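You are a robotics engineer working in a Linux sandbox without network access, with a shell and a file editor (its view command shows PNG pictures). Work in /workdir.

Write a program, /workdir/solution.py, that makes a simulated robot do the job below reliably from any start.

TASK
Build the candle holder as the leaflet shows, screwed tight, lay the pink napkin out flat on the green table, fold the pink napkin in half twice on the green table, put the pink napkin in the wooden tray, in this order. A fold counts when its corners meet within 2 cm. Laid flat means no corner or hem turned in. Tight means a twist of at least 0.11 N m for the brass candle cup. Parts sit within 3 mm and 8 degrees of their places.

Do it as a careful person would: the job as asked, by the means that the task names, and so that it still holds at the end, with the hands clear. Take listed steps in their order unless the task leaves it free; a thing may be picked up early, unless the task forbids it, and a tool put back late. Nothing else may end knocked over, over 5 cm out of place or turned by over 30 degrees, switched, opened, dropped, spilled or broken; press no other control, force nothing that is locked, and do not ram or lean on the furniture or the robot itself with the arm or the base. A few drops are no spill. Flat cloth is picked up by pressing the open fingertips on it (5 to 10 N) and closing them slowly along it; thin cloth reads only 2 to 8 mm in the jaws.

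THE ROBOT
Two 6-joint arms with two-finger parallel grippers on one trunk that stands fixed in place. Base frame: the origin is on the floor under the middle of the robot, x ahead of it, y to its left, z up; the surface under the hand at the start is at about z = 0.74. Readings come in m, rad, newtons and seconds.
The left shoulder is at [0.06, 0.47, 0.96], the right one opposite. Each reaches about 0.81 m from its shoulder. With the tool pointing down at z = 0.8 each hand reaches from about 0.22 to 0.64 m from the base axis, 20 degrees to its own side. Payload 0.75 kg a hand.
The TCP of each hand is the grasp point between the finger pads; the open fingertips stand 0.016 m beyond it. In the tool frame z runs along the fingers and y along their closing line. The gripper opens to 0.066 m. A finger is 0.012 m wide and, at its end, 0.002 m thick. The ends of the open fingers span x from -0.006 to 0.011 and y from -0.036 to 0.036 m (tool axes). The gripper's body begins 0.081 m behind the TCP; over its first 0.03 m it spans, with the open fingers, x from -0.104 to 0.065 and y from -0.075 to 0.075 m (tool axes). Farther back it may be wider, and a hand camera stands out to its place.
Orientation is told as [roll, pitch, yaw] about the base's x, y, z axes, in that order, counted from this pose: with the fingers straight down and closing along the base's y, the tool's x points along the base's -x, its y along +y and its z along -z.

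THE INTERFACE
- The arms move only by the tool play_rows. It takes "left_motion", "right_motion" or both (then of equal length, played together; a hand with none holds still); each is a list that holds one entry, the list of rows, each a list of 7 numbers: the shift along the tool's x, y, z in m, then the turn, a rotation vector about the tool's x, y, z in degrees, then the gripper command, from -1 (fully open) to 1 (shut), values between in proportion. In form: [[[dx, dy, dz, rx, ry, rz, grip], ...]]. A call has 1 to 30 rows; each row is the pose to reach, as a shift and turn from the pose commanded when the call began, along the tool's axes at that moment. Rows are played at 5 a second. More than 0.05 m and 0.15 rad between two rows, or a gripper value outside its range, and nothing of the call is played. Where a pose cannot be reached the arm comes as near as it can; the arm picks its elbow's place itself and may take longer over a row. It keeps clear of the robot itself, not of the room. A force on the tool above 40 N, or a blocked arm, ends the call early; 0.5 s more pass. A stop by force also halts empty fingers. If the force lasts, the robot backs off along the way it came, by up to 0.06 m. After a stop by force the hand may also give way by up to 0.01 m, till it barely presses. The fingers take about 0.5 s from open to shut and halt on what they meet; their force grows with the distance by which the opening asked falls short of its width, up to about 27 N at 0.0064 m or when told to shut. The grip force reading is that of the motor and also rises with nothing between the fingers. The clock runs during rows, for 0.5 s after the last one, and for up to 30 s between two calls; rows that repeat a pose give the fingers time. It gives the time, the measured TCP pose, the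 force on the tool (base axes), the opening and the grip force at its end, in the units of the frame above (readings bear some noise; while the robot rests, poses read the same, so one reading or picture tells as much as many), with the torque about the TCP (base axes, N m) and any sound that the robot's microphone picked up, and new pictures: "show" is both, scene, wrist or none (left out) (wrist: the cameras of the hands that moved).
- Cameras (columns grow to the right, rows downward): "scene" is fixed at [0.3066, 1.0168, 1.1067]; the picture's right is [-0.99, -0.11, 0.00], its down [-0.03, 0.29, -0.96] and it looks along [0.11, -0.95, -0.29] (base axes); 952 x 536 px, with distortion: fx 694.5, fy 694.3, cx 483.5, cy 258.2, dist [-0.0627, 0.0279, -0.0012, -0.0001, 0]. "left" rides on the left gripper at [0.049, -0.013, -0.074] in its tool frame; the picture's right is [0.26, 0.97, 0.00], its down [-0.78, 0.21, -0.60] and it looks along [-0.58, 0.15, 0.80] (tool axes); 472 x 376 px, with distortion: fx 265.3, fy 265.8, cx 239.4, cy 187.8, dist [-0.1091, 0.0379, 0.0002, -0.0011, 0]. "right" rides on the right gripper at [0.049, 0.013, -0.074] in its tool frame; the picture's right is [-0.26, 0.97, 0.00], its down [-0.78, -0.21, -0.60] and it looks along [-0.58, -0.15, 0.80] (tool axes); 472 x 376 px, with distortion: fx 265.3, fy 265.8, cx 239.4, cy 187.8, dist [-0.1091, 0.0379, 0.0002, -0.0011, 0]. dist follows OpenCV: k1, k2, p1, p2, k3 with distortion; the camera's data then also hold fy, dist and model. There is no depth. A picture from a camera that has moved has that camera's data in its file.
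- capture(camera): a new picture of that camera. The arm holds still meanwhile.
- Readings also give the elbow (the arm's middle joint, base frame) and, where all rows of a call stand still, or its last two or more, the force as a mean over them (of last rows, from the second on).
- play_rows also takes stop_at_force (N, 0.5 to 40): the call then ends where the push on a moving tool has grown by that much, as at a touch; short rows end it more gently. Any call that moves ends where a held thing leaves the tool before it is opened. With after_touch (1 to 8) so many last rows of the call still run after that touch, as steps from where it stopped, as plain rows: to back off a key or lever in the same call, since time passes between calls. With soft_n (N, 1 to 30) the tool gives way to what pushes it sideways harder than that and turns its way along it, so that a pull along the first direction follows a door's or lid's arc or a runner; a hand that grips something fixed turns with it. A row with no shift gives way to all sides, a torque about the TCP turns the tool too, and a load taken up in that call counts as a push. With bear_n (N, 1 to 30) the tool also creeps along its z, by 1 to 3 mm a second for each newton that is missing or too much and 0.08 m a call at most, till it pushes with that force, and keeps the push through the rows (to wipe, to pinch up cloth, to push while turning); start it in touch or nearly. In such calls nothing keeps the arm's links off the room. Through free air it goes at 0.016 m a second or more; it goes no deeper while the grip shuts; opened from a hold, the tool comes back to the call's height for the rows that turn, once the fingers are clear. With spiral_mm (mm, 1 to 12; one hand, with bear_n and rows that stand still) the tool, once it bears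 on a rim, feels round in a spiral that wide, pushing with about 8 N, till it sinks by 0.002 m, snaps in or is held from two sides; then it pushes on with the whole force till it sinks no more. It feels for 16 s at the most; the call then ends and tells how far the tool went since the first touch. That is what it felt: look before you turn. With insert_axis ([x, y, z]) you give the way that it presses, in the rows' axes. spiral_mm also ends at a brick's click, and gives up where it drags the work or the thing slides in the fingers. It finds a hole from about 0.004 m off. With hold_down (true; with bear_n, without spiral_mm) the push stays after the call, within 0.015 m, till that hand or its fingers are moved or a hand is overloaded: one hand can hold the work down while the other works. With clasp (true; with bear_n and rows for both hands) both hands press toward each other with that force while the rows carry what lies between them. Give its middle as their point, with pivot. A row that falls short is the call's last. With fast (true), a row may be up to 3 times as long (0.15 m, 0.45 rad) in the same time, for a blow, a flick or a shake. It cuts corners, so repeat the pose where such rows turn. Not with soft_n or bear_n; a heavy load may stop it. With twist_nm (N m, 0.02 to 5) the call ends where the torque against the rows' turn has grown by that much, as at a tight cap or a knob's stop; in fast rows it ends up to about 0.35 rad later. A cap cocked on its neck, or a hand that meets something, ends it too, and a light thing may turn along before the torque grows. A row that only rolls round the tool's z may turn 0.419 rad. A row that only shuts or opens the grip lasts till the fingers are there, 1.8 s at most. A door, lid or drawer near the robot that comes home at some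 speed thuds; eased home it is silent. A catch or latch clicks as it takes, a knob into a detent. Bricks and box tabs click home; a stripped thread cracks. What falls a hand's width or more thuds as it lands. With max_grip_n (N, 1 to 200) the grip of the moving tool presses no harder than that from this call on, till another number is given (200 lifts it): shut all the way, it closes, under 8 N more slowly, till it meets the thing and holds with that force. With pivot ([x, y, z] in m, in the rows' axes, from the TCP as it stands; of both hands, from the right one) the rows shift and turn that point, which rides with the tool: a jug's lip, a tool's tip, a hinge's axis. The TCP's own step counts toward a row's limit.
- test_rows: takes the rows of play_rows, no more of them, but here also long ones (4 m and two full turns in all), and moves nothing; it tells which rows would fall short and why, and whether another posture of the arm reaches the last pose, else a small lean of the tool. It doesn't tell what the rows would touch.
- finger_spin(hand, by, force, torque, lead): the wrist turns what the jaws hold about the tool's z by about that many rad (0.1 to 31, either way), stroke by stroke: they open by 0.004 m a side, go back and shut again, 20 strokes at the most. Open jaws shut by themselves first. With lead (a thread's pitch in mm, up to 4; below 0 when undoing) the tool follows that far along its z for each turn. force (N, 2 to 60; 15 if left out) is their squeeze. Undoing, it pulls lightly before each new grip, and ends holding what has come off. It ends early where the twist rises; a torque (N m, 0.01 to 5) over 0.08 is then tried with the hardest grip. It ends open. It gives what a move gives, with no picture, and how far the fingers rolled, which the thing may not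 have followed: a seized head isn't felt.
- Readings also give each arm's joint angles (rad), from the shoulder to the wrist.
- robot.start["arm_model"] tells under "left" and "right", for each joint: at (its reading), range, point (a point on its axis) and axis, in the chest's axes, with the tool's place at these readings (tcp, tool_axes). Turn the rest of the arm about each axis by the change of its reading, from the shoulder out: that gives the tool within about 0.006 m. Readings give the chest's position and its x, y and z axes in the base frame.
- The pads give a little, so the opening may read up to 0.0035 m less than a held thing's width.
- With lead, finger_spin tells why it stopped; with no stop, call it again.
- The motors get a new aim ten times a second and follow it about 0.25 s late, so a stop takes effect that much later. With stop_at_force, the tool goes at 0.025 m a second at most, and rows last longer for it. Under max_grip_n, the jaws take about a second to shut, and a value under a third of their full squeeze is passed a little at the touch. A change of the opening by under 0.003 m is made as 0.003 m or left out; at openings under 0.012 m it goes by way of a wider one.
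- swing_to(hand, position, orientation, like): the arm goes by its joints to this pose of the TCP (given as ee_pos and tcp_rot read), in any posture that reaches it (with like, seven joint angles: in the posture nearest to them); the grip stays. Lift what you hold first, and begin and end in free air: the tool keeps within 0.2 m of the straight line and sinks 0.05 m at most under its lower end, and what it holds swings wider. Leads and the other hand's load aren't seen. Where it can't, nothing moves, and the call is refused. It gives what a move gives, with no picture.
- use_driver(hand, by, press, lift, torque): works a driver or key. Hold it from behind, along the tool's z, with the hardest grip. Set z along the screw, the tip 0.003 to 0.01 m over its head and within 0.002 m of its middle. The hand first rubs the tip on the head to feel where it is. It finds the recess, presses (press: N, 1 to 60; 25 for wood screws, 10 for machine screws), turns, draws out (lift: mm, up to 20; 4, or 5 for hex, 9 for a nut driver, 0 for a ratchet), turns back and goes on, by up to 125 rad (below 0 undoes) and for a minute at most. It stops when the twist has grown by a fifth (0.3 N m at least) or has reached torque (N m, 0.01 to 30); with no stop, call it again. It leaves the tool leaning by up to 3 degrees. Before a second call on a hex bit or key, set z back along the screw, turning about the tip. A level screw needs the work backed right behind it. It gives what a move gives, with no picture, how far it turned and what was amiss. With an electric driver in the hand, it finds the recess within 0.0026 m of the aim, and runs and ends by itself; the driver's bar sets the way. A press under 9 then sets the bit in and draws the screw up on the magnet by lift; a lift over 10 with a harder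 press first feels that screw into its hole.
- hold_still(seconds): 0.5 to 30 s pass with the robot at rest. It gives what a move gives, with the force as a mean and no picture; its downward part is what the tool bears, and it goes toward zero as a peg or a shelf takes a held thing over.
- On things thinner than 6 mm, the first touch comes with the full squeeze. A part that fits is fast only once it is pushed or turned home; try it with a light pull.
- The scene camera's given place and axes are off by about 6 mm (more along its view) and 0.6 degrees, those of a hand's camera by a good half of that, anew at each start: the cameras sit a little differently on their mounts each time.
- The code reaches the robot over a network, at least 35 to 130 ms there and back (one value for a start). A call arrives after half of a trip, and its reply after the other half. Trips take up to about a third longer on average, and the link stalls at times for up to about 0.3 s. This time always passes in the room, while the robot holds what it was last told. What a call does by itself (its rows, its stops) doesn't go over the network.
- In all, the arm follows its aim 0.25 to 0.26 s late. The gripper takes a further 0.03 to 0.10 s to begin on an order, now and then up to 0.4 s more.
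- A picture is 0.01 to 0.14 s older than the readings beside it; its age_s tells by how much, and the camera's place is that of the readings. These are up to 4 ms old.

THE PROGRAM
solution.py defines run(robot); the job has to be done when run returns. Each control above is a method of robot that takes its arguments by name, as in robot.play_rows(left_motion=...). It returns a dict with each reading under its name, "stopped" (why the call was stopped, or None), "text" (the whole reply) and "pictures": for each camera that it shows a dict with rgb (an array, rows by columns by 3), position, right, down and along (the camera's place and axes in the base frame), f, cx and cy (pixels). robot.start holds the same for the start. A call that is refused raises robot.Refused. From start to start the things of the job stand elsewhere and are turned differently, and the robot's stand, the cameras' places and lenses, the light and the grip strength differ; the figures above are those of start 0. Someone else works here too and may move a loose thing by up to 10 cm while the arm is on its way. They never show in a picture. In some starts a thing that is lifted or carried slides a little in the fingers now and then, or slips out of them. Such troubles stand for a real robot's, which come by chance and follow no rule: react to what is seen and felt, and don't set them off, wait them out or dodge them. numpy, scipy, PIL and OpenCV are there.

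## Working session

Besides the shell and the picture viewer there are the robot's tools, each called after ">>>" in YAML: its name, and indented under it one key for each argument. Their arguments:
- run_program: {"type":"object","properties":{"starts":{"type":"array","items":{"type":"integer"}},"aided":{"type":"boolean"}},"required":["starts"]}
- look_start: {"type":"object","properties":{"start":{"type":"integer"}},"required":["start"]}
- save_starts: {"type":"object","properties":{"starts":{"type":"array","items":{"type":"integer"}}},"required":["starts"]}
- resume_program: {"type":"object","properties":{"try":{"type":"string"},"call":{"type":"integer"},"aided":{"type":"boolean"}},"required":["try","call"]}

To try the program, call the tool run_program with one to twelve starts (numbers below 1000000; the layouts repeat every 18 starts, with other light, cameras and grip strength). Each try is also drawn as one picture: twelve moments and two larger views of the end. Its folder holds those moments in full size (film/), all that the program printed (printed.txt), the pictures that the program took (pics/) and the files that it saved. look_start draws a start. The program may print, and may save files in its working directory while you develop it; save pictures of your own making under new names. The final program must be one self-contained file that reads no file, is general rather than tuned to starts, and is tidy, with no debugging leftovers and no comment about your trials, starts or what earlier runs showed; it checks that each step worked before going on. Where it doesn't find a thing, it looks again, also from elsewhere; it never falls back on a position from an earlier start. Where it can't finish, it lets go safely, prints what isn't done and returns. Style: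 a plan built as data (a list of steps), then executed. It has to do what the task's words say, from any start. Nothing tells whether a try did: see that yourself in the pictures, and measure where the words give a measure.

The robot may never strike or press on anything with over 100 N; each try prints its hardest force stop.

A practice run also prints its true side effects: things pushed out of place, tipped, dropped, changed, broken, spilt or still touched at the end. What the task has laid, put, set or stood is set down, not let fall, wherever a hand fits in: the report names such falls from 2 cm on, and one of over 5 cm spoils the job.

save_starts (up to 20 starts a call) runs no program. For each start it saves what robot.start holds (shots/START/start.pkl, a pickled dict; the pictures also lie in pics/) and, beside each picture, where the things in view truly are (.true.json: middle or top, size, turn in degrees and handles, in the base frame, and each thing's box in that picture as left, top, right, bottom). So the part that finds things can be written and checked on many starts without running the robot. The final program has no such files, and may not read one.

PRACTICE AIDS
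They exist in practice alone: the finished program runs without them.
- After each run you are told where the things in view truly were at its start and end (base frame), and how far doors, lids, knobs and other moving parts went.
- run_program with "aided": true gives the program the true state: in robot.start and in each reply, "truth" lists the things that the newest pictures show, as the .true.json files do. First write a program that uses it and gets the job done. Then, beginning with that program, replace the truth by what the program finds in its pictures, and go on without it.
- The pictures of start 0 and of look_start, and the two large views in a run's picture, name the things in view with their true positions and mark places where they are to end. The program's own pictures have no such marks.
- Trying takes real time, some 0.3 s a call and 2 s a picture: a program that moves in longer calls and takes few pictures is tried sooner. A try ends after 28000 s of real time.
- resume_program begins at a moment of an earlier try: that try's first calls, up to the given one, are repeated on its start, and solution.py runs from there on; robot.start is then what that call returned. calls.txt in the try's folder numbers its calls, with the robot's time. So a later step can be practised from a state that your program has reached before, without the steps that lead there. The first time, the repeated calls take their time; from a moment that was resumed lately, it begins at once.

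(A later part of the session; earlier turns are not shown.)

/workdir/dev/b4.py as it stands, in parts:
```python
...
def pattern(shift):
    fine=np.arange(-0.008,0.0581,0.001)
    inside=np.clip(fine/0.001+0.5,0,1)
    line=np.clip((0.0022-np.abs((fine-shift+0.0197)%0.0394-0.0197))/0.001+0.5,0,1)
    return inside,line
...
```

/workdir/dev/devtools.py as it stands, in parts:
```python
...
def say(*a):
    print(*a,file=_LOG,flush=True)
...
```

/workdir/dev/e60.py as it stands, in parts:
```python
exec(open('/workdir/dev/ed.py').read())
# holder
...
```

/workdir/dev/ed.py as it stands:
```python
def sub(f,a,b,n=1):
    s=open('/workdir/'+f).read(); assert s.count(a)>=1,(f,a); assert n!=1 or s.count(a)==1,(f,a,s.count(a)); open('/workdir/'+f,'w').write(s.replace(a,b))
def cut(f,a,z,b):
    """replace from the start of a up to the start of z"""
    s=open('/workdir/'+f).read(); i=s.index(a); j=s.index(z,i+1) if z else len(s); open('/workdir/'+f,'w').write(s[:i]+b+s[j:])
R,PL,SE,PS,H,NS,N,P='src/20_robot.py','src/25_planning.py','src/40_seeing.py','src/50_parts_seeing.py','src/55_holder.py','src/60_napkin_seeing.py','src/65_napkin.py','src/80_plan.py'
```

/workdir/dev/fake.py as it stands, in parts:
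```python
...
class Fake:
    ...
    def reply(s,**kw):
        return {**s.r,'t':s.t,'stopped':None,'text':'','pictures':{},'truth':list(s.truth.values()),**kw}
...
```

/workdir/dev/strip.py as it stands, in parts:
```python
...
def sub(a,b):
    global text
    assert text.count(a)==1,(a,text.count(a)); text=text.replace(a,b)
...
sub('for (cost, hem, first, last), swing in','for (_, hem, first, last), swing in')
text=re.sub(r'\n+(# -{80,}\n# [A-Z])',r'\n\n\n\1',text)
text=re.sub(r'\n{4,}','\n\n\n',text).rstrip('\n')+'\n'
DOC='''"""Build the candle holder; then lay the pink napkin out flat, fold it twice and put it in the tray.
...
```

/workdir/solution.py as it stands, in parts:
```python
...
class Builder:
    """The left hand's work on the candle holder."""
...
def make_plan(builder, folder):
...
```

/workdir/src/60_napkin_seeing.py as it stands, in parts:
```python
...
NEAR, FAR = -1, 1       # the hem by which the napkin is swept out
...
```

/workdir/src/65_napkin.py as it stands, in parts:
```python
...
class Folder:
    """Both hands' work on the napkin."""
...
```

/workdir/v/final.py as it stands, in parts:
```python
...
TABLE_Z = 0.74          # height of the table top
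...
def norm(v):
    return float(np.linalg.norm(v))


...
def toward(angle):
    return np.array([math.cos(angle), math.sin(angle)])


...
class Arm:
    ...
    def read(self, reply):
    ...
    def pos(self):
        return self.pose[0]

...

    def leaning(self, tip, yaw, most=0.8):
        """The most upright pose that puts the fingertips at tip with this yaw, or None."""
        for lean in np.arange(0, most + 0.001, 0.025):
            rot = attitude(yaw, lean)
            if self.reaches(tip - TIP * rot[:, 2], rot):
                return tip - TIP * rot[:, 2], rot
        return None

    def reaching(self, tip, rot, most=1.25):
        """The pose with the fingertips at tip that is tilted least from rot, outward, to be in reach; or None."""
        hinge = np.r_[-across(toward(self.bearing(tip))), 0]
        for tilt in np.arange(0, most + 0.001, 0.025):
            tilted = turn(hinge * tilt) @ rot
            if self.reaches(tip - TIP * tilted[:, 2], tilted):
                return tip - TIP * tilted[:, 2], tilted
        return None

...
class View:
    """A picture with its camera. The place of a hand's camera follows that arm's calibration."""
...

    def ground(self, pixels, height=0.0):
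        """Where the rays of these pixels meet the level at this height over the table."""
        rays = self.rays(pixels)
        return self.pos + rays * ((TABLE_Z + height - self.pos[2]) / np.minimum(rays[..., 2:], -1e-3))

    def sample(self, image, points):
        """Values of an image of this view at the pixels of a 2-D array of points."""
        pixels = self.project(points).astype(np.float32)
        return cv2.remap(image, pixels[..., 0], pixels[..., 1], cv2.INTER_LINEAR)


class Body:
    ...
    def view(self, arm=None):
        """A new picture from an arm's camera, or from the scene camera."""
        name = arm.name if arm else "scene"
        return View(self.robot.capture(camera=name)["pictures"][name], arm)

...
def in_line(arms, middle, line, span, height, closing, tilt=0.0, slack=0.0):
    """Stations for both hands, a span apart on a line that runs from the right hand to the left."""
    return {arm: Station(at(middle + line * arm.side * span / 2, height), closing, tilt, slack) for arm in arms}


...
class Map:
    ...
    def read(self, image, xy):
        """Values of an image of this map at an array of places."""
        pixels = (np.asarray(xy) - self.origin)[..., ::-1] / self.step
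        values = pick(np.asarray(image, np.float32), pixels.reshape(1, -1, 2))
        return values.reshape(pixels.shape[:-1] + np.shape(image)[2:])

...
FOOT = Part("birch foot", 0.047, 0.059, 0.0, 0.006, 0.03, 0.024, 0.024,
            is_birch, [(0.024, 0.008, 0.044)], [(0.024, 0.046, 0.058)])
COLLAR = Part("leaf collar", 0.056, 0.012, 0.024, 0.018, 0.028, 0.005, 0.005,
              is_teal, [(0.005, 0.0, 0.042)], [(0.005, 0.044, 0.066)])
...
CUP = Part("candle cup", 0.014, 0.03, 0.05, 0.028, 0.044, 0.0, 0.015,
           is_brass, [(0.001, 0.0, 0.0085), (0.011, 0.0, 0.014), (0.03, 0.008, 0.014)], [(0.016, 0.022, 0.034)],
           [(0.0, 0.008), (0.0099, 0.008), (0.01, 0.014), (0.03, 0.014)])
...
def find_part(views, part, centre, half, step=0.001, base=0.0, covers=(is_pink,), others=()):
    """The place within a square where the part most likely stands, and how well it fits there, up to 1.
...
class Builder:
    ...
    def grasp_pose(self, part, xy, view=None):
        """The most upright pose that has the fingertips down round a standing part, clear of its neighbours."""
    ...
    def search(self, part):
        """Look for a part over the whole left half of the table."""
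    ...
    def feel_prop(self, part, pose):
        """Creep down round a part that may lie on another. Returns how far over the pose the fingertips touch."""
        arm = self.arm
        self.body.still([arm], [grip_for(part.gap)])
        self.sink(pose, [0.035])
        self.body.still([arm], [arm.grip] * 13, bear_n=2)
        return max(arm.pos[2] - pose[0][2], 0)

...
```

```bash
cd /workdir; sed -n '220,230p;445,455p' v/final.py; for n in 1860 2154 2287 2343 2465; do sed -n ${n}p v/final.py; done; grep -n "body.reply\|\.take(" v/final.py | head; cat dev/z0.py | head -60
```

```text
    def read(self, reply):
        roll, pitch, yaw = reply[self.name + "_tcp_rot"]
        rot = turn([0, 0, yaw]) @ turn([0, pitch, 0]) @ turn([roll, 0, 0]) @ DOWN
        self.reading = (np.array(reply[self.name + "_ee_pos"]), rot)
        self.q = self.solve(*self.reading, np.array(reply[self.name + "_joint angles"])[self.JOINTS])
        self.width = reply[self.name + "_width"]
        self.force = np.array(reply.get(self.name + "_mean force", reply[self.name + "_force"]))
        self.torque = np.array(reply[self.name + "_torque"])

    def sag(self, q):

    def __init__(self, robot):
        self.robot = robot
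        self.left, self.right = self.arms = [Arm(name, robot.start) for name in ("left", "right")]
        self.reply = robot.start

    def take(self, reply):
        self.reply = reply
        for arm in self.arms:
            arm.read(reply)
        return reply
                fits.append((scores.max(), (red - base)[tip].sum() / (gain * pattern)[tip].sum(), np.corrcoef(red[inside], pattern[inside])[0, 1]))
        body.follow({arm: [pose, pose, raised(pose, 0.002), raised(pose, 0.004)] for arm, pose in poses.items()}, press=[press / 2, press / 4, 0, 0])
                stations.append(in_line(arms, start + share * (end - start), toward(level + (1 - share) * turned), wide, 0.07 + 0.2 * share, 0, 0, slack))
            path = [(xy, floor + 0.001, 0), ((xy + centre) / 2, 0.2, 0.9), (centre + 0.04 * way, 0.16, 0.9), (centre + 0.08 * way, 0.015, 0.6)]
        if not (napkin.is_folded(SIDE / 2, SIDE / 2, leeway=0.0155 + 0.005 * lenience) and napkin.sizes.sum() < SIDE + 0.021 + 0.007 * lenience
466:            stopped = self.take(self.robot.play_rows(**motions, **options))["stopped"]
1539:        self.take(FOOT)
1580:        if not self.take(part):
1582:            self.take(part)
def run(robot):
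    robot=Recorder(robot); body=Body(robot); dev_cal(robot,body)
    views,spots=dev_survey(os.environ['RUN']); room=Room(views,spots); f=Folder(body,room); b=Builder(body,room); dev_save(robot,room,b,f); f.find_napkin()
    say('W napkin',f.napkin.centre,f.napkin.area/SIDE**2,room.tray)
    body.move({arm:[park_pose(arm)] for arm in body.arms})
    VARIANTS[int(dev_key(robot))]=int(os.environ.get('VAR',0)); dev_clear(body,room,b); f.uncover(); room.built=list(PARTS); room.places={p:np.array([0.4,room.tray[0][1]+0.72]) for p in PARTS}
    f.choose_site(); f.look(); p=f.plan_sweep(f.hems()); say('W',bool(p)); f.sweep(*p); f.look()
    def shape(c,a,hx,hy):
        n=Napkin.__new__(Napkin); n.quad=c+np.array([(-1,1),(-1,-1),(1,-1),(1,1)])*(hx,hy)@turn(UP*a)[:2,:2].T; n.area=4*hx*hy; n.middle,n.angle,n.sizes=fit_rectangle(n.quad); n.centre=c
        n.rim=np.concatenate([np.linspace(p,q,int(norm(p-q)*1000),endpoint=False) for p,q in zip(n.quad,np.roll(n.quad,-1,0))]); n.corners=[]; n.map=Map.__new__(Map); n.map.step=0.001
        n.chord=lambda xy,w:(lambda h:(xy-((xy-c)@w+h)*w,xy+(h-(xy-c)@w)*w))(hx if abs(w@toward(a))>0.7 else hy)
        n.is_flat=lambda l=0:True; n.stagger=lambda w:np.zeros(2); f.napkin=n; return n
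    shape(*f.site,0.15,0.155); f.sweep(*f.plan_sweep(f.hems())); f.look()
    for ks in ((0,3),(1,2)):
        n=shape(*f.site,0.16,0.16); n.corners=[Corner(n.quad[k],0,0,int(np.linalg.norm(n.rim-n.quad[k],axis=1).argmin())) for k in ks]
        for c in n.corners: c.score=0.8
        f.swept=[FAR]; f.sweep(*f.plan_sweep(f.hems())); f.look()
    for sd in (NEAR,FAR): shape(*f.site,0.15,0.155); f.sweep_out(sd); f.look()
    f.stretch(*f.hems()[0][1:]); f.look(); f.sweep_out(); f.look()
    shape(*f.site,0.15,0.155); f.square_up(); f.look(); f.fetch(); f.look(); shape(*f.site,0.16,0.16)
    look=f.look; S=[]; pf=f.lay; f.lay=lambda p,s:(S.append(s),pf(p,s))[1]
    f.look=lambda c=None:(look(),shape(*S[-1],0.08,0.16))[1]; f.fold_once()
    f.look=lambda c=None:(look(),shape(*S[-1],0.08,0.08))[1]
    try: f.fold_again()
    except Undone as e: say('W',e)
    f.find_tray()
    try: f.put_in_tray()
    except Again as e: say('W',e)
    b.held=CUP; b.note_hold(at(body.left.pos,0.2),UP); b.put_down()
    body.right.grip=1; body.right.width=0.002
    for step in make_ending(b,f): say('W',execute([step]))
    import resource; say('W mem',resource.getrusage(0).ru_maxrss/1000)
```

```bash
cd /workdir; cat > dev/e61.py <<'EOF'
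exec(open('/workdir/dev/ed.py').read())
sub(NS,'''                fits.append((scores.max(), (red - base)[tip].sum() / (gain * pattern)[tip].sum(), np.corrcoef(red[inside], pattern[inside])[0, 1]))
''','''                shown = (red - base)[tip].sum() / (gain * pattern)[tip].sum()
                fits.append((scores.max(), shown, np.corrcoef(red[inside], pattern[inside])[0, 1]))
''')
sub(N,'''for arm, pose in poses.items()}, press=[press / 2, press / 4, 0, 0])''','''for arm, pose in poses.items()},
                    press=[press / 2, press / 4, 0, 0])''')
sub(N,'''                stations.append(in_line(arms, start + share * (end - start), toward(level + (1 - share) * turned), wide, 0.07 + 0.2 * share, 0, 0, slack))
''','''                line = toward(level + (1 - share) * turned)
                stations.append(in_line(arms, start + share * (end - start), line, wide, 0.07 + 0.2 * share, 0, 0, slack))
''')
sub(N,'''((xy + centre) / 2, 0.2, 0.9), (centre + 0.04 * way, 0.16, 0.9), (centre''','''((xy + centre) / 2, 0.2, 0.9),
                    (centre + 0.04 * way, 0.16, 0.9), (centre''')
sub(N,'''leeway=0.0155 + 0.005 * lenience) and napkin.sizes.sum()''','''leeway=0.0155 + 0.005 * lenience)
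                and napkin.sizes.sum()''')
cut(R,'    def leaning(self, tip, yaw, most=0.8):','    def reaching(self','')
sub(R,'''        self.reply = robot.start
''','')
sub(R,'''        self.reply = reply
''','')
cut(R,'    def ground(self, pixels','    def sample(self','')
EOF
python3 dev/e61.py
cat >> dev/devtools.py <<'EOF'
def _ground(self, pixels, height=0.0):
    rays = self.rays(pixels)
    return self.pos + rays * ((TABLE_Z + height - self.pos[2]) / np.minimum(rays[..., 2:], -1e-3))
View.ground=_ground
EOF
python3 - <<'EOF'
t=open('/workdir/dev/strip.py').read()
t=t.replace("text=re.sub(r'\\n+(# -","""sub('''        self.force = np.array(reply.get(self.name + "_mean force", reply[self.name + "_force"]))
        self.torque = np.array(reply[self.name + "_torque"])
''','')
sub('seen, pointing, fit = find_stance','seen, pointing, _ = find_stance')
sub('''        xy, fit = find_part([self.body.view(self.arm)], part, self.room.places[FOOT], 0.01, 0.002, part.seat + self.level, covers)
''','''        _, fit = find_part([self.body.view(self.arm)], part, self.room.places[FOOT], 0.01, 0.002, part.seat + self.level, covers)
''')
text=re.sub(r'\\n+(# -""",1)
open('/workdir/dev/strip.py','w').write(t)
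t=open('/workdir/dev/z0.py').read()
t=t.replace("n.is_flat=lambda l=0:True;","n.is_flat=lambda l=0:True; n.tips=np.ones((4,2));")
t=t.replace("    b.held=CUP;","    say('W prop',b.feel_prop(COLLAR,b.grasp_pose(COLLAR,np.array([0.4,0.2]))))\n    b.held=CUP;")
open('/workdir/dev/z0.py','w').write(t)
EOF
python3 dev/strip.py > v/final.py; python3 dev/unused.py v/final.py; grep -n "\.force\|\.torque" v/final.py
cat v/final.py dev/devtools.py dev/z2.py dev/z0.py > solution.py; RUN=038_start11 VAR=0 timeout 250 python3 dev/fake.py 038_start11 2,3,5,6,8,9,17,19,21,22 2>&1 | grep -E '!!!|Error|^W|File' | cut -c1-150 | tail -30
```

```text
unused def run
undefined set()
long lines []
W napkin [0.3784 0.0359] 0.33548828124999996 (array([ 0.4226, -0.3538]), 0.08366187406429423)
W cleared {'birch foot': [0.44, 0.36], 'leaf collar': [0.3, 0.37], 'berry ring': [0.38, 0.21], 'drip dish': [0.56, 0.25], 'candle cup': [0.57, 0.15], 
W True
!!! hands gap -0.0006149784477571212
W the napkin is not in view
W prop 0
W []
W []
W []
W []
W mem 799.372
```

```bash
cd /workdir; cat v/lay.txt | cut -c1-200 | head -20; grep -n "^class Builder" -B8 v/final.py; grep -n '#' v/final.py | grep -v '# ---' | cut -c1-170 | head -90
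```

```text
0 front 0.225 ty -0.050 tray [0.403, -0.402] -85.0 nap [0.392, -0.111] foot(0.34,0.11) collar(0.31,0.32) ring(0.57,0.22) dish(0.55,0.34) candle(0.52,0.13) cup(0.46,0.31)
1 front 0.275 ty 0.000 tray [0.477, -0.329] -88.0 nap [0.471, -0.018] foot(0.54,0.14) collar(0.35,0.39) ring(0.49,0.28) dish(0.63,0.40) candle(0.41,0.24) cup(0.47,0.42)
2 front 0.225 ty 0.050 tray [0.39, -0.316] -90.0 nap [0.437, 0.021] foot(0.49,0.38) collar(0.33,0.38) ring(0.50,0.16) dish(0.33,0.21) candle(0.58,0.41) cup(0.55,0.52)
3 front 0.275 ty -0.050 tray [0.429, -0.394] -101.0 nap [0.46, -0.018] foot(0.59,0.34) collar(0.45,0.23) ring(0.57,0.09) dish(0.45,0.10) candle(0.45,0.39) cup(0.46,0.33)
4 front 0.225 ty 0.050 tray [0.514, -0.271] -104.0 nap [0.377, 0.057] foot(0.45,0.24) collar(0.33,0.47) ring(0.46,0.46) dish(0.31,0.24) candle(0.47,0.38) cup(0.54,0.20)
5 front 0.275 ty 0.050 tray [0.567, -0.311] -89.0 nap [0.407, 0.047] foot(0.62,0.28) collar(0.50,0.44) ring(0.62,0.47) dish(0.52,0.17) candle(0.35,0.16) cup(0.32,0.27)
6 front 0.175 ty -0.050 tray [0.431, -0.39] -91.0 nap [0.427, -0.026] foot(0.39,0.25) collar(0.25,0.28) ring(0.47,0.06) dish(0.33,0.10) candle(0.48,0.17) cup(0.44,0.39)
7 front 0.275 ty 0.050 tray [0.449, -0.289] -95.0 nap [0.501, 0.007] foot(0.46,0.23) collar(0.39,0.47) ring(0.58,0.17) dish(0.33,0.19) candle(0.63,0.49) cup(0.42,0.37)
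8 front 0.225 ty -0.100 tray [0.446, -0.436] -89.0 nap [0.396, -0.125] foot(0.46,0.06) collar(0.31,0.30) ring(0.56,0.30) dish(0.45,0.27) candle(0.33,0.07) cup(0.35,0.18)
9 front 0.275 ty -0.050 tray [0.56, -0.402] -88.0 nap [0.5, -0.087] foot(0.48,0.28) collar(0.33,0.34) ring(0.48,0.39) dish(0.39,0.07) candle(0.56,0.08) cup(0.60,0.23)
10 front 0.325 ty -0.050 tray [0.567, -0.385] -102.0 nap [0.468, -0.088] foot(0.57,0.32) collar(0.43,0.38) ring(0.44,0.10) dish(0.53,0.15) candle(0.57,0.40) cup(0.70,0.29)
11 front 0.225 ty 0.000 tray [0.422, -0.355] -86.0 nap [0.395, 0.024] foot(0.44,0.36) collar(0.30,0.37) ring(0.38,0.21) dish(0.56,0.25) candle(0.30,0.46) cup(0.57,0.15)
12 front 0.225 ty 0.100 tray [0.467, -0.23] -76.0 nap [0.43, 0.069] foot(0.39,0.40) collar(0.59,0.42) ring(0.55,0.16) dish(0.47,0.51) candle(0.30,0.40) cup(0.48,0.44)
13 front 0.225 ty 0.100 tray [0.528, -0.218] -97.0 nap [0.385, 0.081] foot(0.53,0.53) collar(0.36,0.51) ring(0.47,0.33) dish(0.37,0.30) candle(0.57,0.21) cup(0.60,0.32)
14 front 0.275 ty 0.050 tray [0.51, -0.269] -86.0 nap [0.505, 0.067] foot(0.43,0.34) collar(0.40,0.50) ring(0.58,0.36) dish(0.40,0.23) candle(0.45,0.15) cup(0.33,0.16)
15 front 0.275 ty 0.050 tray [0.515, -0.295] -88.0 nap [0.522, 0.051] foot(0.54,0.26) collar(0.51,0.47) ring(0.63,0.43) dish(0.43,0.21) candle(0.42,0.31) cup(0.66,0.23)
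16 front 0.275 ty -0.050 tray [0.411, -0.364] -94.0 nap [0.468, -0.038] foot(0.48,0.17) collar(0.33,0.22) ring(0.61,0.28) dish(0.66,0.12) candle(0.44,0.37) cup(0.42,0.28)
17 front 0.175 ty 0.000 tray [0.395, -0.352] -88.0 nap [0.349, 0.013] foot(0.33,0.29) collar(0.49,0.33) ring(0.29,0.41) dish(0.23,0.15) candle(0.41,0.17) cup(0.47,0.11)
1209-            raise Failed("there is no room for the " + part.name)
1210-        return xy[order[room[order] > 0.008][:60]]
1211-
1212-
1213-# --------------------------------------------------------------------------------------------
1214-# Building the candle holder
1215-# --------------------------------------------------------------------------------------------
1216-
1217:class Builder:
17:TABLE_Z = 0.74          # height of the table top
18:TIP = 0.016             # the fingertips stand this far beyond the TCP
19:OPENING = 0.066         # widest gap of the fingers
37:# Geometry
137:STAND = Box((-0.1, 0, 0.81), np.eye(3), (0.28, 0.7, 0.03))     # the slab that carries the arms
159:# Arms and cameras
168:    HAND = 0.2          # from the wrist to the TCP
169:    REACH = 0.588       # from the shoulder to the wrist, a little short of a stretched elbow
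170:    LOWEST = 0.06       # the elbow stays this far over the shoulder, short of that joint's stop
171:    SAG = np.array([0, 0.04, 0.023, 0.035, 0.05, 0])                    # rad a joint gives per metre of the hand's lever
172:    GIVE = np.array([0.007, 0.0038, 0.0029, 0.012, 0.012, 0])           # rad a joint gives per N m
173:    STICK = np.array([0.0042, 0.0098, 0.0078, 0.001, 0.001, 0.003])     # rad a joint trails its command, for friction
188:        self.offsets = np.zeros(6)      # true joint angles less their readings
189:        self.mount = np.zeros(6)        # the camera's shift on its mount and its turn about the fingertips
190:        self.table = np.zeros(3)        # the table's colour in the camera
191:        self.lead = np.zeros(6)         # how far each joint's command is ahead of it
192:        self.load = np.zeros(6)         # and how much farther, to press the tool down
193:        self.aim = np.zeros(6)          # the joint angles that the last row was meant to reach
540:# Planning how the hands hold cloth
621:# Calibration: the errors of the joint readings and camera mounts, from views of the room
624:# Edges of the end of an open finger, in tool axes: its back, its end and its inner side.
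823:# Poses for the first look round: x, y (mirrored for the right hand), height, yaw and lean.
866:# Seeing: colours, and the table top from above
957:# Seeing the parts of the candle holder
983:    seat: float         # the height of its underside in the finished holder
984:    width: float        # where it is held
985:    gap: float          # of the fingers as they go round it
986:    ledge: float        # the height of what the fingertips then come down on
987:    hold: float         # and their height as they hold it
988:    colour: object      # the test for its colour
989:    shown: list         # rings (height, inner radius, outer radius) that show this colour
990:    bare: list          # and rings that do not
991:    profile: list = ()  # heights and radii, if it can fall over
1124:TRAY = 0.235            # its sides, outside
1125:TRAY_RIM = 0.028        # heights of its rim and its floor
1214:# Building the candle holder
1222:        self.held = None        # the part in the fingers
1223:        self.middle = None      # the middle of its underside, in tool axes
1224:        self.axis = None        # and its axis
1225:        self.level = 0.0        # how much higher than it is the holder's place feels to the hand
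1567:        if part is not CANDLE:      # too little of it shows between the fingers
1683:# Seeing the napkin
1686:SIDE = 0.32             # of the napkin
1687:CHECK = 0.0394          # the spacing of its white lines
1688:SOUND = np.array([0.4, 0.6])    # the least that a flat corner shows of its tip, and the least fit of its white lines
1689:HEM_GAP = 0.05          # of the fingers as they pinch a hem
1690:NEAR, FAR = -1, 1       # the hem by which the napkin is swept out
1777:        if spread:      # what is turned in comes out best if it trails, so the hem should run between the short sides
1912:# Laying out, folding and putting away the napkin
1915:MOST_SWEEPS = 40        # before the work on the napkin is given up
1916:HEM_SPAN = 0.204        # of the hands as they hold a hem taut
1917:HEM_DROP = 0.3          # how far the napkin then hangs down, about
1918:RUN_UP = {NEAR: 0.235, FAR: 0.21}       # how far behind the middle of its site it hangs
1919:FARTHEST = 0.718        # that the hands can hold it from the robot
1920:FOLD_DROP = 0.142       # and how far it hangs from a crease
1921:CREASE_SPAN = 0.286     # of the hands as they pinch the first crease
1922:SHORT_SPAN = 0.138      # and the second
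1923:HEM_INSET = 0.022       # how far inside the hems the second is pinched
1924:CREASE_INSET = 0.002    # and how far inside the first crease
1925:SLIDE = 0.06            # how far the napkin slides while it is pinched at its hems
1926:LEAD = 0.02             # and how far the hand that draws it goes ahead meanwhile
1927:TRAIL = 0.11            # the folded napkin follows a hand like a rod of this length
1928:TAUT = 0.012            # they draw a crease out by this much
1929:EMPTY = 0.0008          # shut fingers read less than this if they hold no cloth
1930:LAYERS = 0.0027         # more than this if they gently hold a ridge in two layers
1931:BUNCH = 0.007           # and more than this if a crease stands crosswise between them
1957:        self.napkin = None              # as it was last seen
1958:        self.site = None                # the centre and heading of the square where it is laid out
1959:        self.swept = [FAR, FAR]         # the sides to which it has been swept out; a new sweep is best made to the other
1960:        self.rounds = 0                 # how many sweeps have left it open but not flat, since it was last plainly flat
1961:        self.tucks = 0                  # and how many in a row, since it was last turned over
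1962:        self.refolds = 0                # how often its corners have not met
1963:        self.misses = 0                 # how often the fingers have just missed its first crease
1964:        self.closed = None              # the heading from its middle to its closed corner, once it is folded twice
1976:    # Seeing
2017:    # Planning
2078:    # Moving
2222:    # Steps
2278:                for arm, own in zip(arms, askew):      # a leaning hand holds the pinched ridge up or down
2520:# The plan
2529:    recover: object = None  # what is done before another try
2530:    undone: str = None      # the step to go back to when the work so far no longer holds
```

```bash
cd /workdir; cat > dev/e62.py <<'EOF'
exec(open('/workdir/dev/ed.py').read())
cut(N,'MOST_SWEEPS = 40','EMPTY = 0.0008','''MOST_SWEEPS = 40        # before the work on the napkin is given up
HEM_SPAN = 0.204        # of the hands as they hold a hem taut
HEM_DROP = 0.3          # how far the napkin then hangs down, about
FARTHEST = 0.718        # that the hands can hold it from the robot
RUN_UP = {NEAR: 0.235, FAR: 0.21}       # how far behind the middle of its site it hangs
CREASE_SPAN = 0.286     # of the hands as they pinch the first crease
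SHORT_SPAN = 0.138      # and the second
TAUT = 0.012            # they draw a crease out by this much
FOLD_DROP = 0.142       # how far the napkin hangs from it
HEM_INSET = 0.022       # how far inside the hems the second crease is pinched
CREASE_INSET = 0.002    # and how far inside the first crease
SLIDE = 0.06            # how far the napkin slides while it is pinched at its hems
LEAD = 0.02             # and how far the hand that draws it goes ahead meanwhile
TRAIL = 0.11            # the folded napkin follows a hand like a rod of this length
''')
EOF
python3 dev/e62.py
cat > dev/c28.py <<'EOF'
import glob,re,ast,numpy as np
RX=r"\[\[[-\d, ]+\](, \[[-\d, ]+\]){3}\]$"
for d in sorted(glob.glob('runs/05[56]_start*')):
    ls=[l.strip() for l in open(d+'/dev.txt') if l.startswith(('LOOK','W '))]
    idx=[i for i,l in enumerate(ls) if l.startswith('W STEP')]+[len(ls)]
    prev=''
    for a,b in zip(idx,idx[1:]):
        if 'half again' in ls[a]:
            S=ls[a:b]; o=d[6:].replace('_start','_')+(' R' if 'half again' in prev else '  ')
            f=[l for l in S if l.startswith('W fold')]
            if f:
                m=re.search(r'\[\[.*\]\]',f[0]); le=ast.literal_eval(m.group(0)); st=re.findall(r'[-\d\.]+',f[0])[:3]; o+=f" at {float(st[0]):.3f},{float(st[1]):.3f} lean {le[0][0]:4},{le[1][0]:4}"
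            e=[l for l in S if l.startswith('W e ')]
            if e: o+=' e%d '%len(e)+' '.join(re.findall(r'[-\d\.]+',e[-1]))
            o+=' line '+' '.join(str(round(1000*float(x))) for l in S if l.startswith('W line') for x in re.findall(r'-?\d+\.\d*',l))
            o+=' th '+' '.join(str(round(1000*float(re.findall(r'[\d\.]+',l)[0]),1)) for l in S if l.startswith('W pinch'))
            sl=[l for l in S if l.startswith('W slid')]
            if sl: o+=' sl%d '%len(sl)+' '.join(x.rstrip('.') for x in re.findall(r'-?\d+\.?\d*',sl[-1].split('[array',1)[1])[:13])
            lk=[l for l in S if l.startswith('LOOK') and float(l.split()[5])<0.36]
            if lk:
                c=np.array(ast.literal_eval(re.search(RX,lk[-1]).group(0))); o+=' GAP %d'%np.linalg.norm(c[:,None]-c[None],axis=2).max()
            o+=' '+' '.join(l[-16:] for l in S if l.startswith('W AGAIN'))
            print(o)
        prev=ls[a]
EOF
python3 dev/c28.py
```

```text
55_18   at 0.378,0.071 lean -0.0, 0.3 e2 -0.8 0.5 3.8 -0.1 -0.4 4.1 line 0 -3 6 0 th 13.1 13.1 sl1 0 1 -3 14 -4 -5 10 -9 2 9 15 -0 0.0131 GAP 11 
55_20   at 0.381,0.055 lean -0.1, 0.3 e4 -1.3 -0.3 -1.9 1.4 1.7 -1.5 line 0 1 2 -1 th 12.6 14.4 sl1 -0 -3 3 14 -4 2 6 -5 6 9 12 -4 0.0142 GAP 156 pkin do not meet
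55_20   at 0.377,0.065 lean -0.1,-0.6 e1 -2. -1.6 -1.9 -0.5 0.3 -1. line -4 -6 0 -7 th 14.6 t got the crease
55_20 R at 0.377,0.067 lean -0.1, 0.3 e1 -1.2 -0.4 -1.8 3.5 1.5 -0.6 line -4 -3 7 -8 th 13.5 12.8 sl1 -1 -3 3 15 -3 1 10 -9 7 9 14 -5 0.0128 GAP 23 
55_21   at 0.382,0.069 lean -0.1,-0.7 e1 -0.8 -1.2 -0.1 -1.1 -1.3 0.7 line 1 -4 6 -1 th 12.5 14.0 sl1 -2 -5 0 14 -7 -1 8 -10 6 7 12 -7 0.014 GAP 33 
55_23   at 0.379,0.063 lean -0.1, 0.3 e3 0.9 -0.1 1.1 -0.2 0. 0.6 line -1 4 1 4 th 13.8 12.6 sl1 -1 -2 -1 16 -2 3 8 -8 7 10 13 1 0.0126 GAP 117 pkin do not meet
55_24   at 0.369,0.048 lean -0.0,-0.5 e1 1.5 -0.3 3.2 -0.5 0.7 0.4 line -4 -6 -2 -4 th 15.6 t got the crease
55_24 R at 0.373,0.052 lean -0.1,-0.6 e1 -0.3 0.6 3.2 -0.3 0.3 0.2 line -4 -6 -2 -6 th 15.5 t got the crease
55_24 R at 0.374,0.053 lean -0.1,-0.6 e1 0.3 -0.5 3.3 -1.2 0.4 0.7 line -4 -3 -1 -7 th 16.0 t got the crease
55_24 R at 0.374,0.054 lean -0.1,-0.6 e1 -0.1 1.1 3.3 -0.6 -0.6 0.3 line -4 -4 -1 -7 th 16.2 t got the crease
55_24 R at 0.376,0.058 lean -0.1,-0.6 e2 -1.8 0.6 3.4 2. -0.1 -1.8 line -2 -6 -1 -8 th 15.0 t got the crease
55_24 R at 0.377,0.060 lean -0.1,-0.6 e3 0.4 -0.5 2. -0.2 0. -0.1 line -3 -6 -2 -9 th 16.2 t got the crease
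55_24 R at 0.378,0.059 lean -0.1,-0.6 e2 1.5 -0.6 1. -0.6 0.2 -0.1 line -3 4 -2 -6 th 16.2 t got the crease
55_24 R at 0.380,0.064 lean -0.1, 0.2 e1 -0.1 0.8 3.2 1.7 -1.5 -0.2 line -3 2 7 -6 th 14.3 13.3 sl1 -3 -2 -2 10 -4 -1 8 -9 3 10 14 -5 0.0133  got both layers
55_25   at 0.381,0.064 lean -0.1,-0.7 e1 -0.3 0.2 -0.5 -1.2 1.1 0.3 line 1 1 5 2 th 14.6 12.9 sl1 -1 -6 0 16 -7 -1 6 -8 6 7 9 -4 0.0129 GAP 30 
55_26   at 0.382,0.065 lean -0.1, 0.3 e3 1.1 -1. -0.5 1.3 0.8 0. line -4 -6 4 -2 th 13.4 12.1 sl1 -4 -4 0 12 -4 0 8 -10 1 8 12 -5 0.0136 GAP 120 pkin do not meet
55_26   at 0.378,0.060 lean -0.1, 0.3 e1 -2. -0.5 0.4 1.4 1. 0.4 line 2 2 5 2 th 13.6 13.2 sl1 3 -3 0 16 -4 1 7 -7 13 9 14 -5 0.0132 GAP 12 
55_27   at 0.379,0.067 lean -0.0,-0.6 e2 1.1 1.1 1.8 0.4 0.2 0.9 line 0 -2 5 -2 th 13.2 14.3 sl1 -4 -2 -1 9 -2 1 9 -8 0 6 14 -6 0.0143 GAP 27 
55_30   at 0.377,0.080 lean -0.0,-0.5 e2 2.8 1.1 -0.9 -0.6 -1.1 0.6 line 0 -1 -3 -5 th 16.0 t got the crease
55_30 R at 0.376,0.083 lean -0.0,-0.5 e1 -0.9 -1.4 -0.7 -0.5 -0.2 0.3 line -2 -1 -2 -6 th 16.0 t got the crease
55_30 R at 0.375,0.084 lean  0.1,-0.4 e1 -0.3 -1.3 -0.6 -0.5 -0.8 0.5 line -1 -5 -1 -6 th 15.2 t got the crease
55_30 R at 0.376,0.086 lean -0.0,-0.5 e1 -2.2 -1.5 -0.8 0.8 0.1 -0.1 line -2 -6 -1 -7 th 15.5 t got the crease
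55_30 R at 0.378,0.087 lean -0.0,-0.5 e1 -1.8 1.1 -0.6 -0.8 0.3 0.4 line 0 -1 -2 -8 th 15.0 t got the crease
55_30 R at 0.378,0.084 lean -0.0,-0.5 e3 0.2 -0.2 -0.7 -0.5 0.6 0.5 line -2 -7 -1 -6 th 15.2 t got the crease
55_30 R at 0.375,0.096 lean -0.0,-0.7 e1 -1. 0.1 -0.7 -0.6 -0.5 0.3 line -1 -2 -2 -6 th 15.8 t got the crease
55_30 R at 0.377,0.095 lean -0.0,-0.7 e1 -1.1 -1.3 -0.6 -0.6 0.6 0.5 line -2 -4 -2 -6 th 15.5 t got the crease
55_31   at 0.369,0.081 lean  0.1,-0.5 e2 2.5 0.4 -3.3 -2.9 0.8 -0.7 line 1 -1 10 -4 th 13.7 13.2 sl1 -2 -1 4 12 -4 -1 9 -10 3 8 13 -5 0.0132 GAP 17 
55_32   at 0.381,0.069 lean -0.0,-0.6 e1 -1.5 -1.8 -0.5 -0.5 0.2 0.7 line 2 -3 4 -2 th 13.3 14.0 sl1 -1 -5 0 13 -7 -3 8 -10 5 8 12 -1 0.014 GAP 7 
56_22   at 0.379,0.063 lean -0.0,-0.6 e1 1.5 0.7 3.4 -2.5 -0.3 1.3 line 2 -2 12 -2 th 4.2 3.1 sl1 -1 -2 -2 11 -6 -1 12 -11 4 7 8 -0 0.0123 GAP 8 
56_22   at 0.390,0.062 lean -0.1,-0.7 e1 -0.6 -0.3 3.3 -1.1 0.6 0.4 line 4 0 13 1 th 3.9 2.2 sl1 -1 -3 -2 14 -5 2 6 -7 2 7 12 -5 0.0123  got both layers
56_22 R at 0.322,0.054 lean  0.1,-0.0 e3 0.9 -0.1 3.1 -0.9 1.5 0.2 line 1 6 0 5 th 1.7 2.0 sl1 2 -0 -2 10 -5 -1 -8 7 12 9 14 -1 0.0129  got both layers
56_22 R line  th  each for folding
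56_24   at 0.366,0.044 lean -0.0,-0.5 e1 -0.8 -0.9 3.8 -3.9 -0.4 1.2 line -3 -4 5 -2 th 1.9 5.4 sl2 4 4 -3 -0 -2 -3 8 -7 0 4 12 -5 0.0145  got both layers
56_24 R at 0.320,0.025 lean  0.2,-0.0 e1 -1.1 -1.2 3. 1.6 -0.3 -0.6 line -4 -10 3 -4 th 2.4 11.9 sl1 1 1 -2 5 -2 0 7 -5 4 7 12 -4 0.0128  got both layers
56_24 R line  th  each for folding
56_28   at 0.393,0.054 lean -0.2,-0.8 e4 -1.1 -1.3 0.2 -1.9 -3. -0.3 line 9 0 14 1 th 2.4 1.9 sl1 -1 -6 -0 13 -3 2 -11 7 9 5 6 -3 0.0126  got both layers
56_28 R line  th  e folded in half
56_29   at 0.379,0.067 lean -0.0,-0.6 e4 2.5 -0.8 0.5 -1.4 -1.5 2. line 5 -1 13 -5 th 3.0 6.0 sl1 -3 -2 -1 11 -5 0 9 -8 2 4 6 -6 0.0144 GAP 11 
56_29   at 0.380,0.067 lean -0.0,-0.5 e1 1.5 -0.5 1. -1.3 -0.9 1.8 line -1 3 11 5 th 3.6 3.0 sl1 -2 -1 -0 14 -5 -4 8 -9 9 8 13 1 0.0138 GAP 15 
56_30   at 0.379,0.077 lean -0.0,-0.5 e2 -1.7 -0.9 -1.1 -0.3 -1.3 -1.3 line 3 0 14 -1 th 3.0 3.0 sl1 0 -4 1 13 -2 1 9 -8 7 9 15 -5 0.013 GAP 10 
56_33   at 0.378,0.069 lean -0.0,-0.5 e1 1.1 0.4 2.4 -1.3 -1.1 2.5 line -1 -6 6 -3 th 2.0 2.7 sl1 -5 -2 -3 11 -5 -4 9 -10 2 7 12 -1 0.0133 GAP 47 pkin do not meet
56_33   at 0.381,0.048 lean -0.1,-0.7 e1 0.3 0.7 2.9 1. 1. 1.8 line 0 2 0 6 th 2.7 5.8 sl1 1 -4 -2 11 -5 1 2 -4 8 5 7 -5 0.0129 GAP 56 pkin do not meet
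56_34   at 0.379,0.066 lean -0.1,-0.7 e3 -1.5 -0.3 1.8 1. -0. -1.1 line 4 -2 12 -2 th 4.1 2.6 sl1 1 -1 -1 10 -6 1 13 -11 3 6 8 0 0.0126  got both layers
56_34 R at 0.314,0.055 lean  0.2,-0.0 e1 -1.6 -1.3 1.2 0. 0.4 1. line -1 -1 0 0 th 2.2 3.3 sl1 0 -2 -0 9 -4 -2 4 -3 4 5 9 -5 0.0133 GAP 12 
56_35   at 0.379,0.066 lean -0.1,-0.7 e4 -2.1 -1.6 0.3 -0.7 -2.4 -1.4 line 5 -2 14 -1 th 2.1 3.8 sl1 2 -3 0 14 -4 4 4 -5 4 8 12 -4 0.0128 GAP 12 
56_35   at 0.378,0.072 lean -0.0,-0.6 e4 0.7 -0.7 -0.2 -1.8 0.1 -0.1 line 2 0 13 -3 th 3.0 3.1 sl1 -1 -4 1 9 -5 -2 10 -10 5 6 11 -4 0.0147 GAP 34 
56_39   at 0.381,0.067 lean -0.0,-0.5 e1 -0.6 -0.8 0.1 -3.1 0.1 1.7 line 3 2 2 3 th 3.1 2.7 sl1 1 -4 0 14 -3 -1 8 -8 9 10 14 -6 0.0126 GAP 28 
56_43   at 0.382,0.065 lean -0.1,-0.6 e3 -2.2 -0.3 -1.3 -0.1 1.1 -2.6 line 6 -2 13 -3 th 4.1 2.3 sl1 -0 -5 1 12 -4 4 7 -10 6 7 13 -0 0.0125  got both layers
56_43 R at 0.312,0.056 lean  0.3,-0.0 e3 -1.8 0. -1.9 2.7 -1.3 -1.3 line 0 -5 -1 0 th 7.4 13.3 sl1 -3 -4 1 14 -6 -1 5 -8 4 11 15 -4 0.0134  got both layers
56_43 R line  th  e folded in half
56_43   at 0.383,0.062 lean -0.1,-0.6 e4 -0.3 2.8 -1.8 -0.2 0.9 -2.8 line 2 -5 10 -2 th 2.0 13.3 sl1 -2 -4 1 15 -4 5 8 -9 3 8 13 -5 0.0134  got both layers
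56_43 R at 0.315,0.049 lean  0.3,-0.1 e2 1.1 1.4 -0.5 -0.5 -0.3 -1.2 line -5 -5 -8 2 th 2.2 2.2 sl1 -6 -2 1 10 -5 -7 7 -7 6 8 12 0 0.0142  got both layers
56_43 R line  th  e folded in half
```

```bash
cd /workdir; sed -i 's/^MOST_SWEEPS = 40 /MOST_SWEEPS = 44 /' src/65_napkin.py; python3 dev/strip.py > solution.py; python3 dev/unused.py solution.py; python3 -c "
import solution; print(solution.MOST_SWEEPS, [ (s.name,s.tries) for s in solution.make_plan(solution.Builder.__new__(solution.Builder), solution.Folder(None,None))][-6:])"; cp -r src v/src_057; cp solution.py v/final_057.py; tail -32 solution.py; df -h /workdir | tail -1
```

```text
unused def run
undefined set()
long lines []
44 [('find room for the napkin', 8), ('lay the napkin out flat', 22), ('fold the napkin in half', 14), ('fold the napkin in half again', 14), ('find the tray', 8), ('put the napkin in the tray', 8)]
        try:
            try:
                if mend:
                    mend()
                step.action()
            except (ValueError, IndexError, cv2.error) as error:
                raise Again("the pictures make no sense") from error
            index, mend = index + 1, None
        except Failed as trouble:
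            print(f"{step.name}: {trouble}")
            mishaps[step] += 1
            if not isinstance(trouble, Again) or mishaps[step] == step.tries:
                break
            if isinstance(trouble, Undone):
                index, mend = names.index(step.undone), None
            else:
                mend = step.recover
    return names[index:]


def run(robot):
    body = Body(robot)
    try:
        room = Room(*calibrate(body))
    except Failed as trouble:
        print("Nothing is done:", trouble)
        return
    builder, folder = Builder(body, room), Folder(body, room)
    left = execute(make_plan(builder, folder))
    for step in make_ending(builder, folder):
        left += execute([step])
    print("Not done: " + "; ".join(left) if left else "All is done.")
/dev/vda        252G   16G   67G  19% /
```

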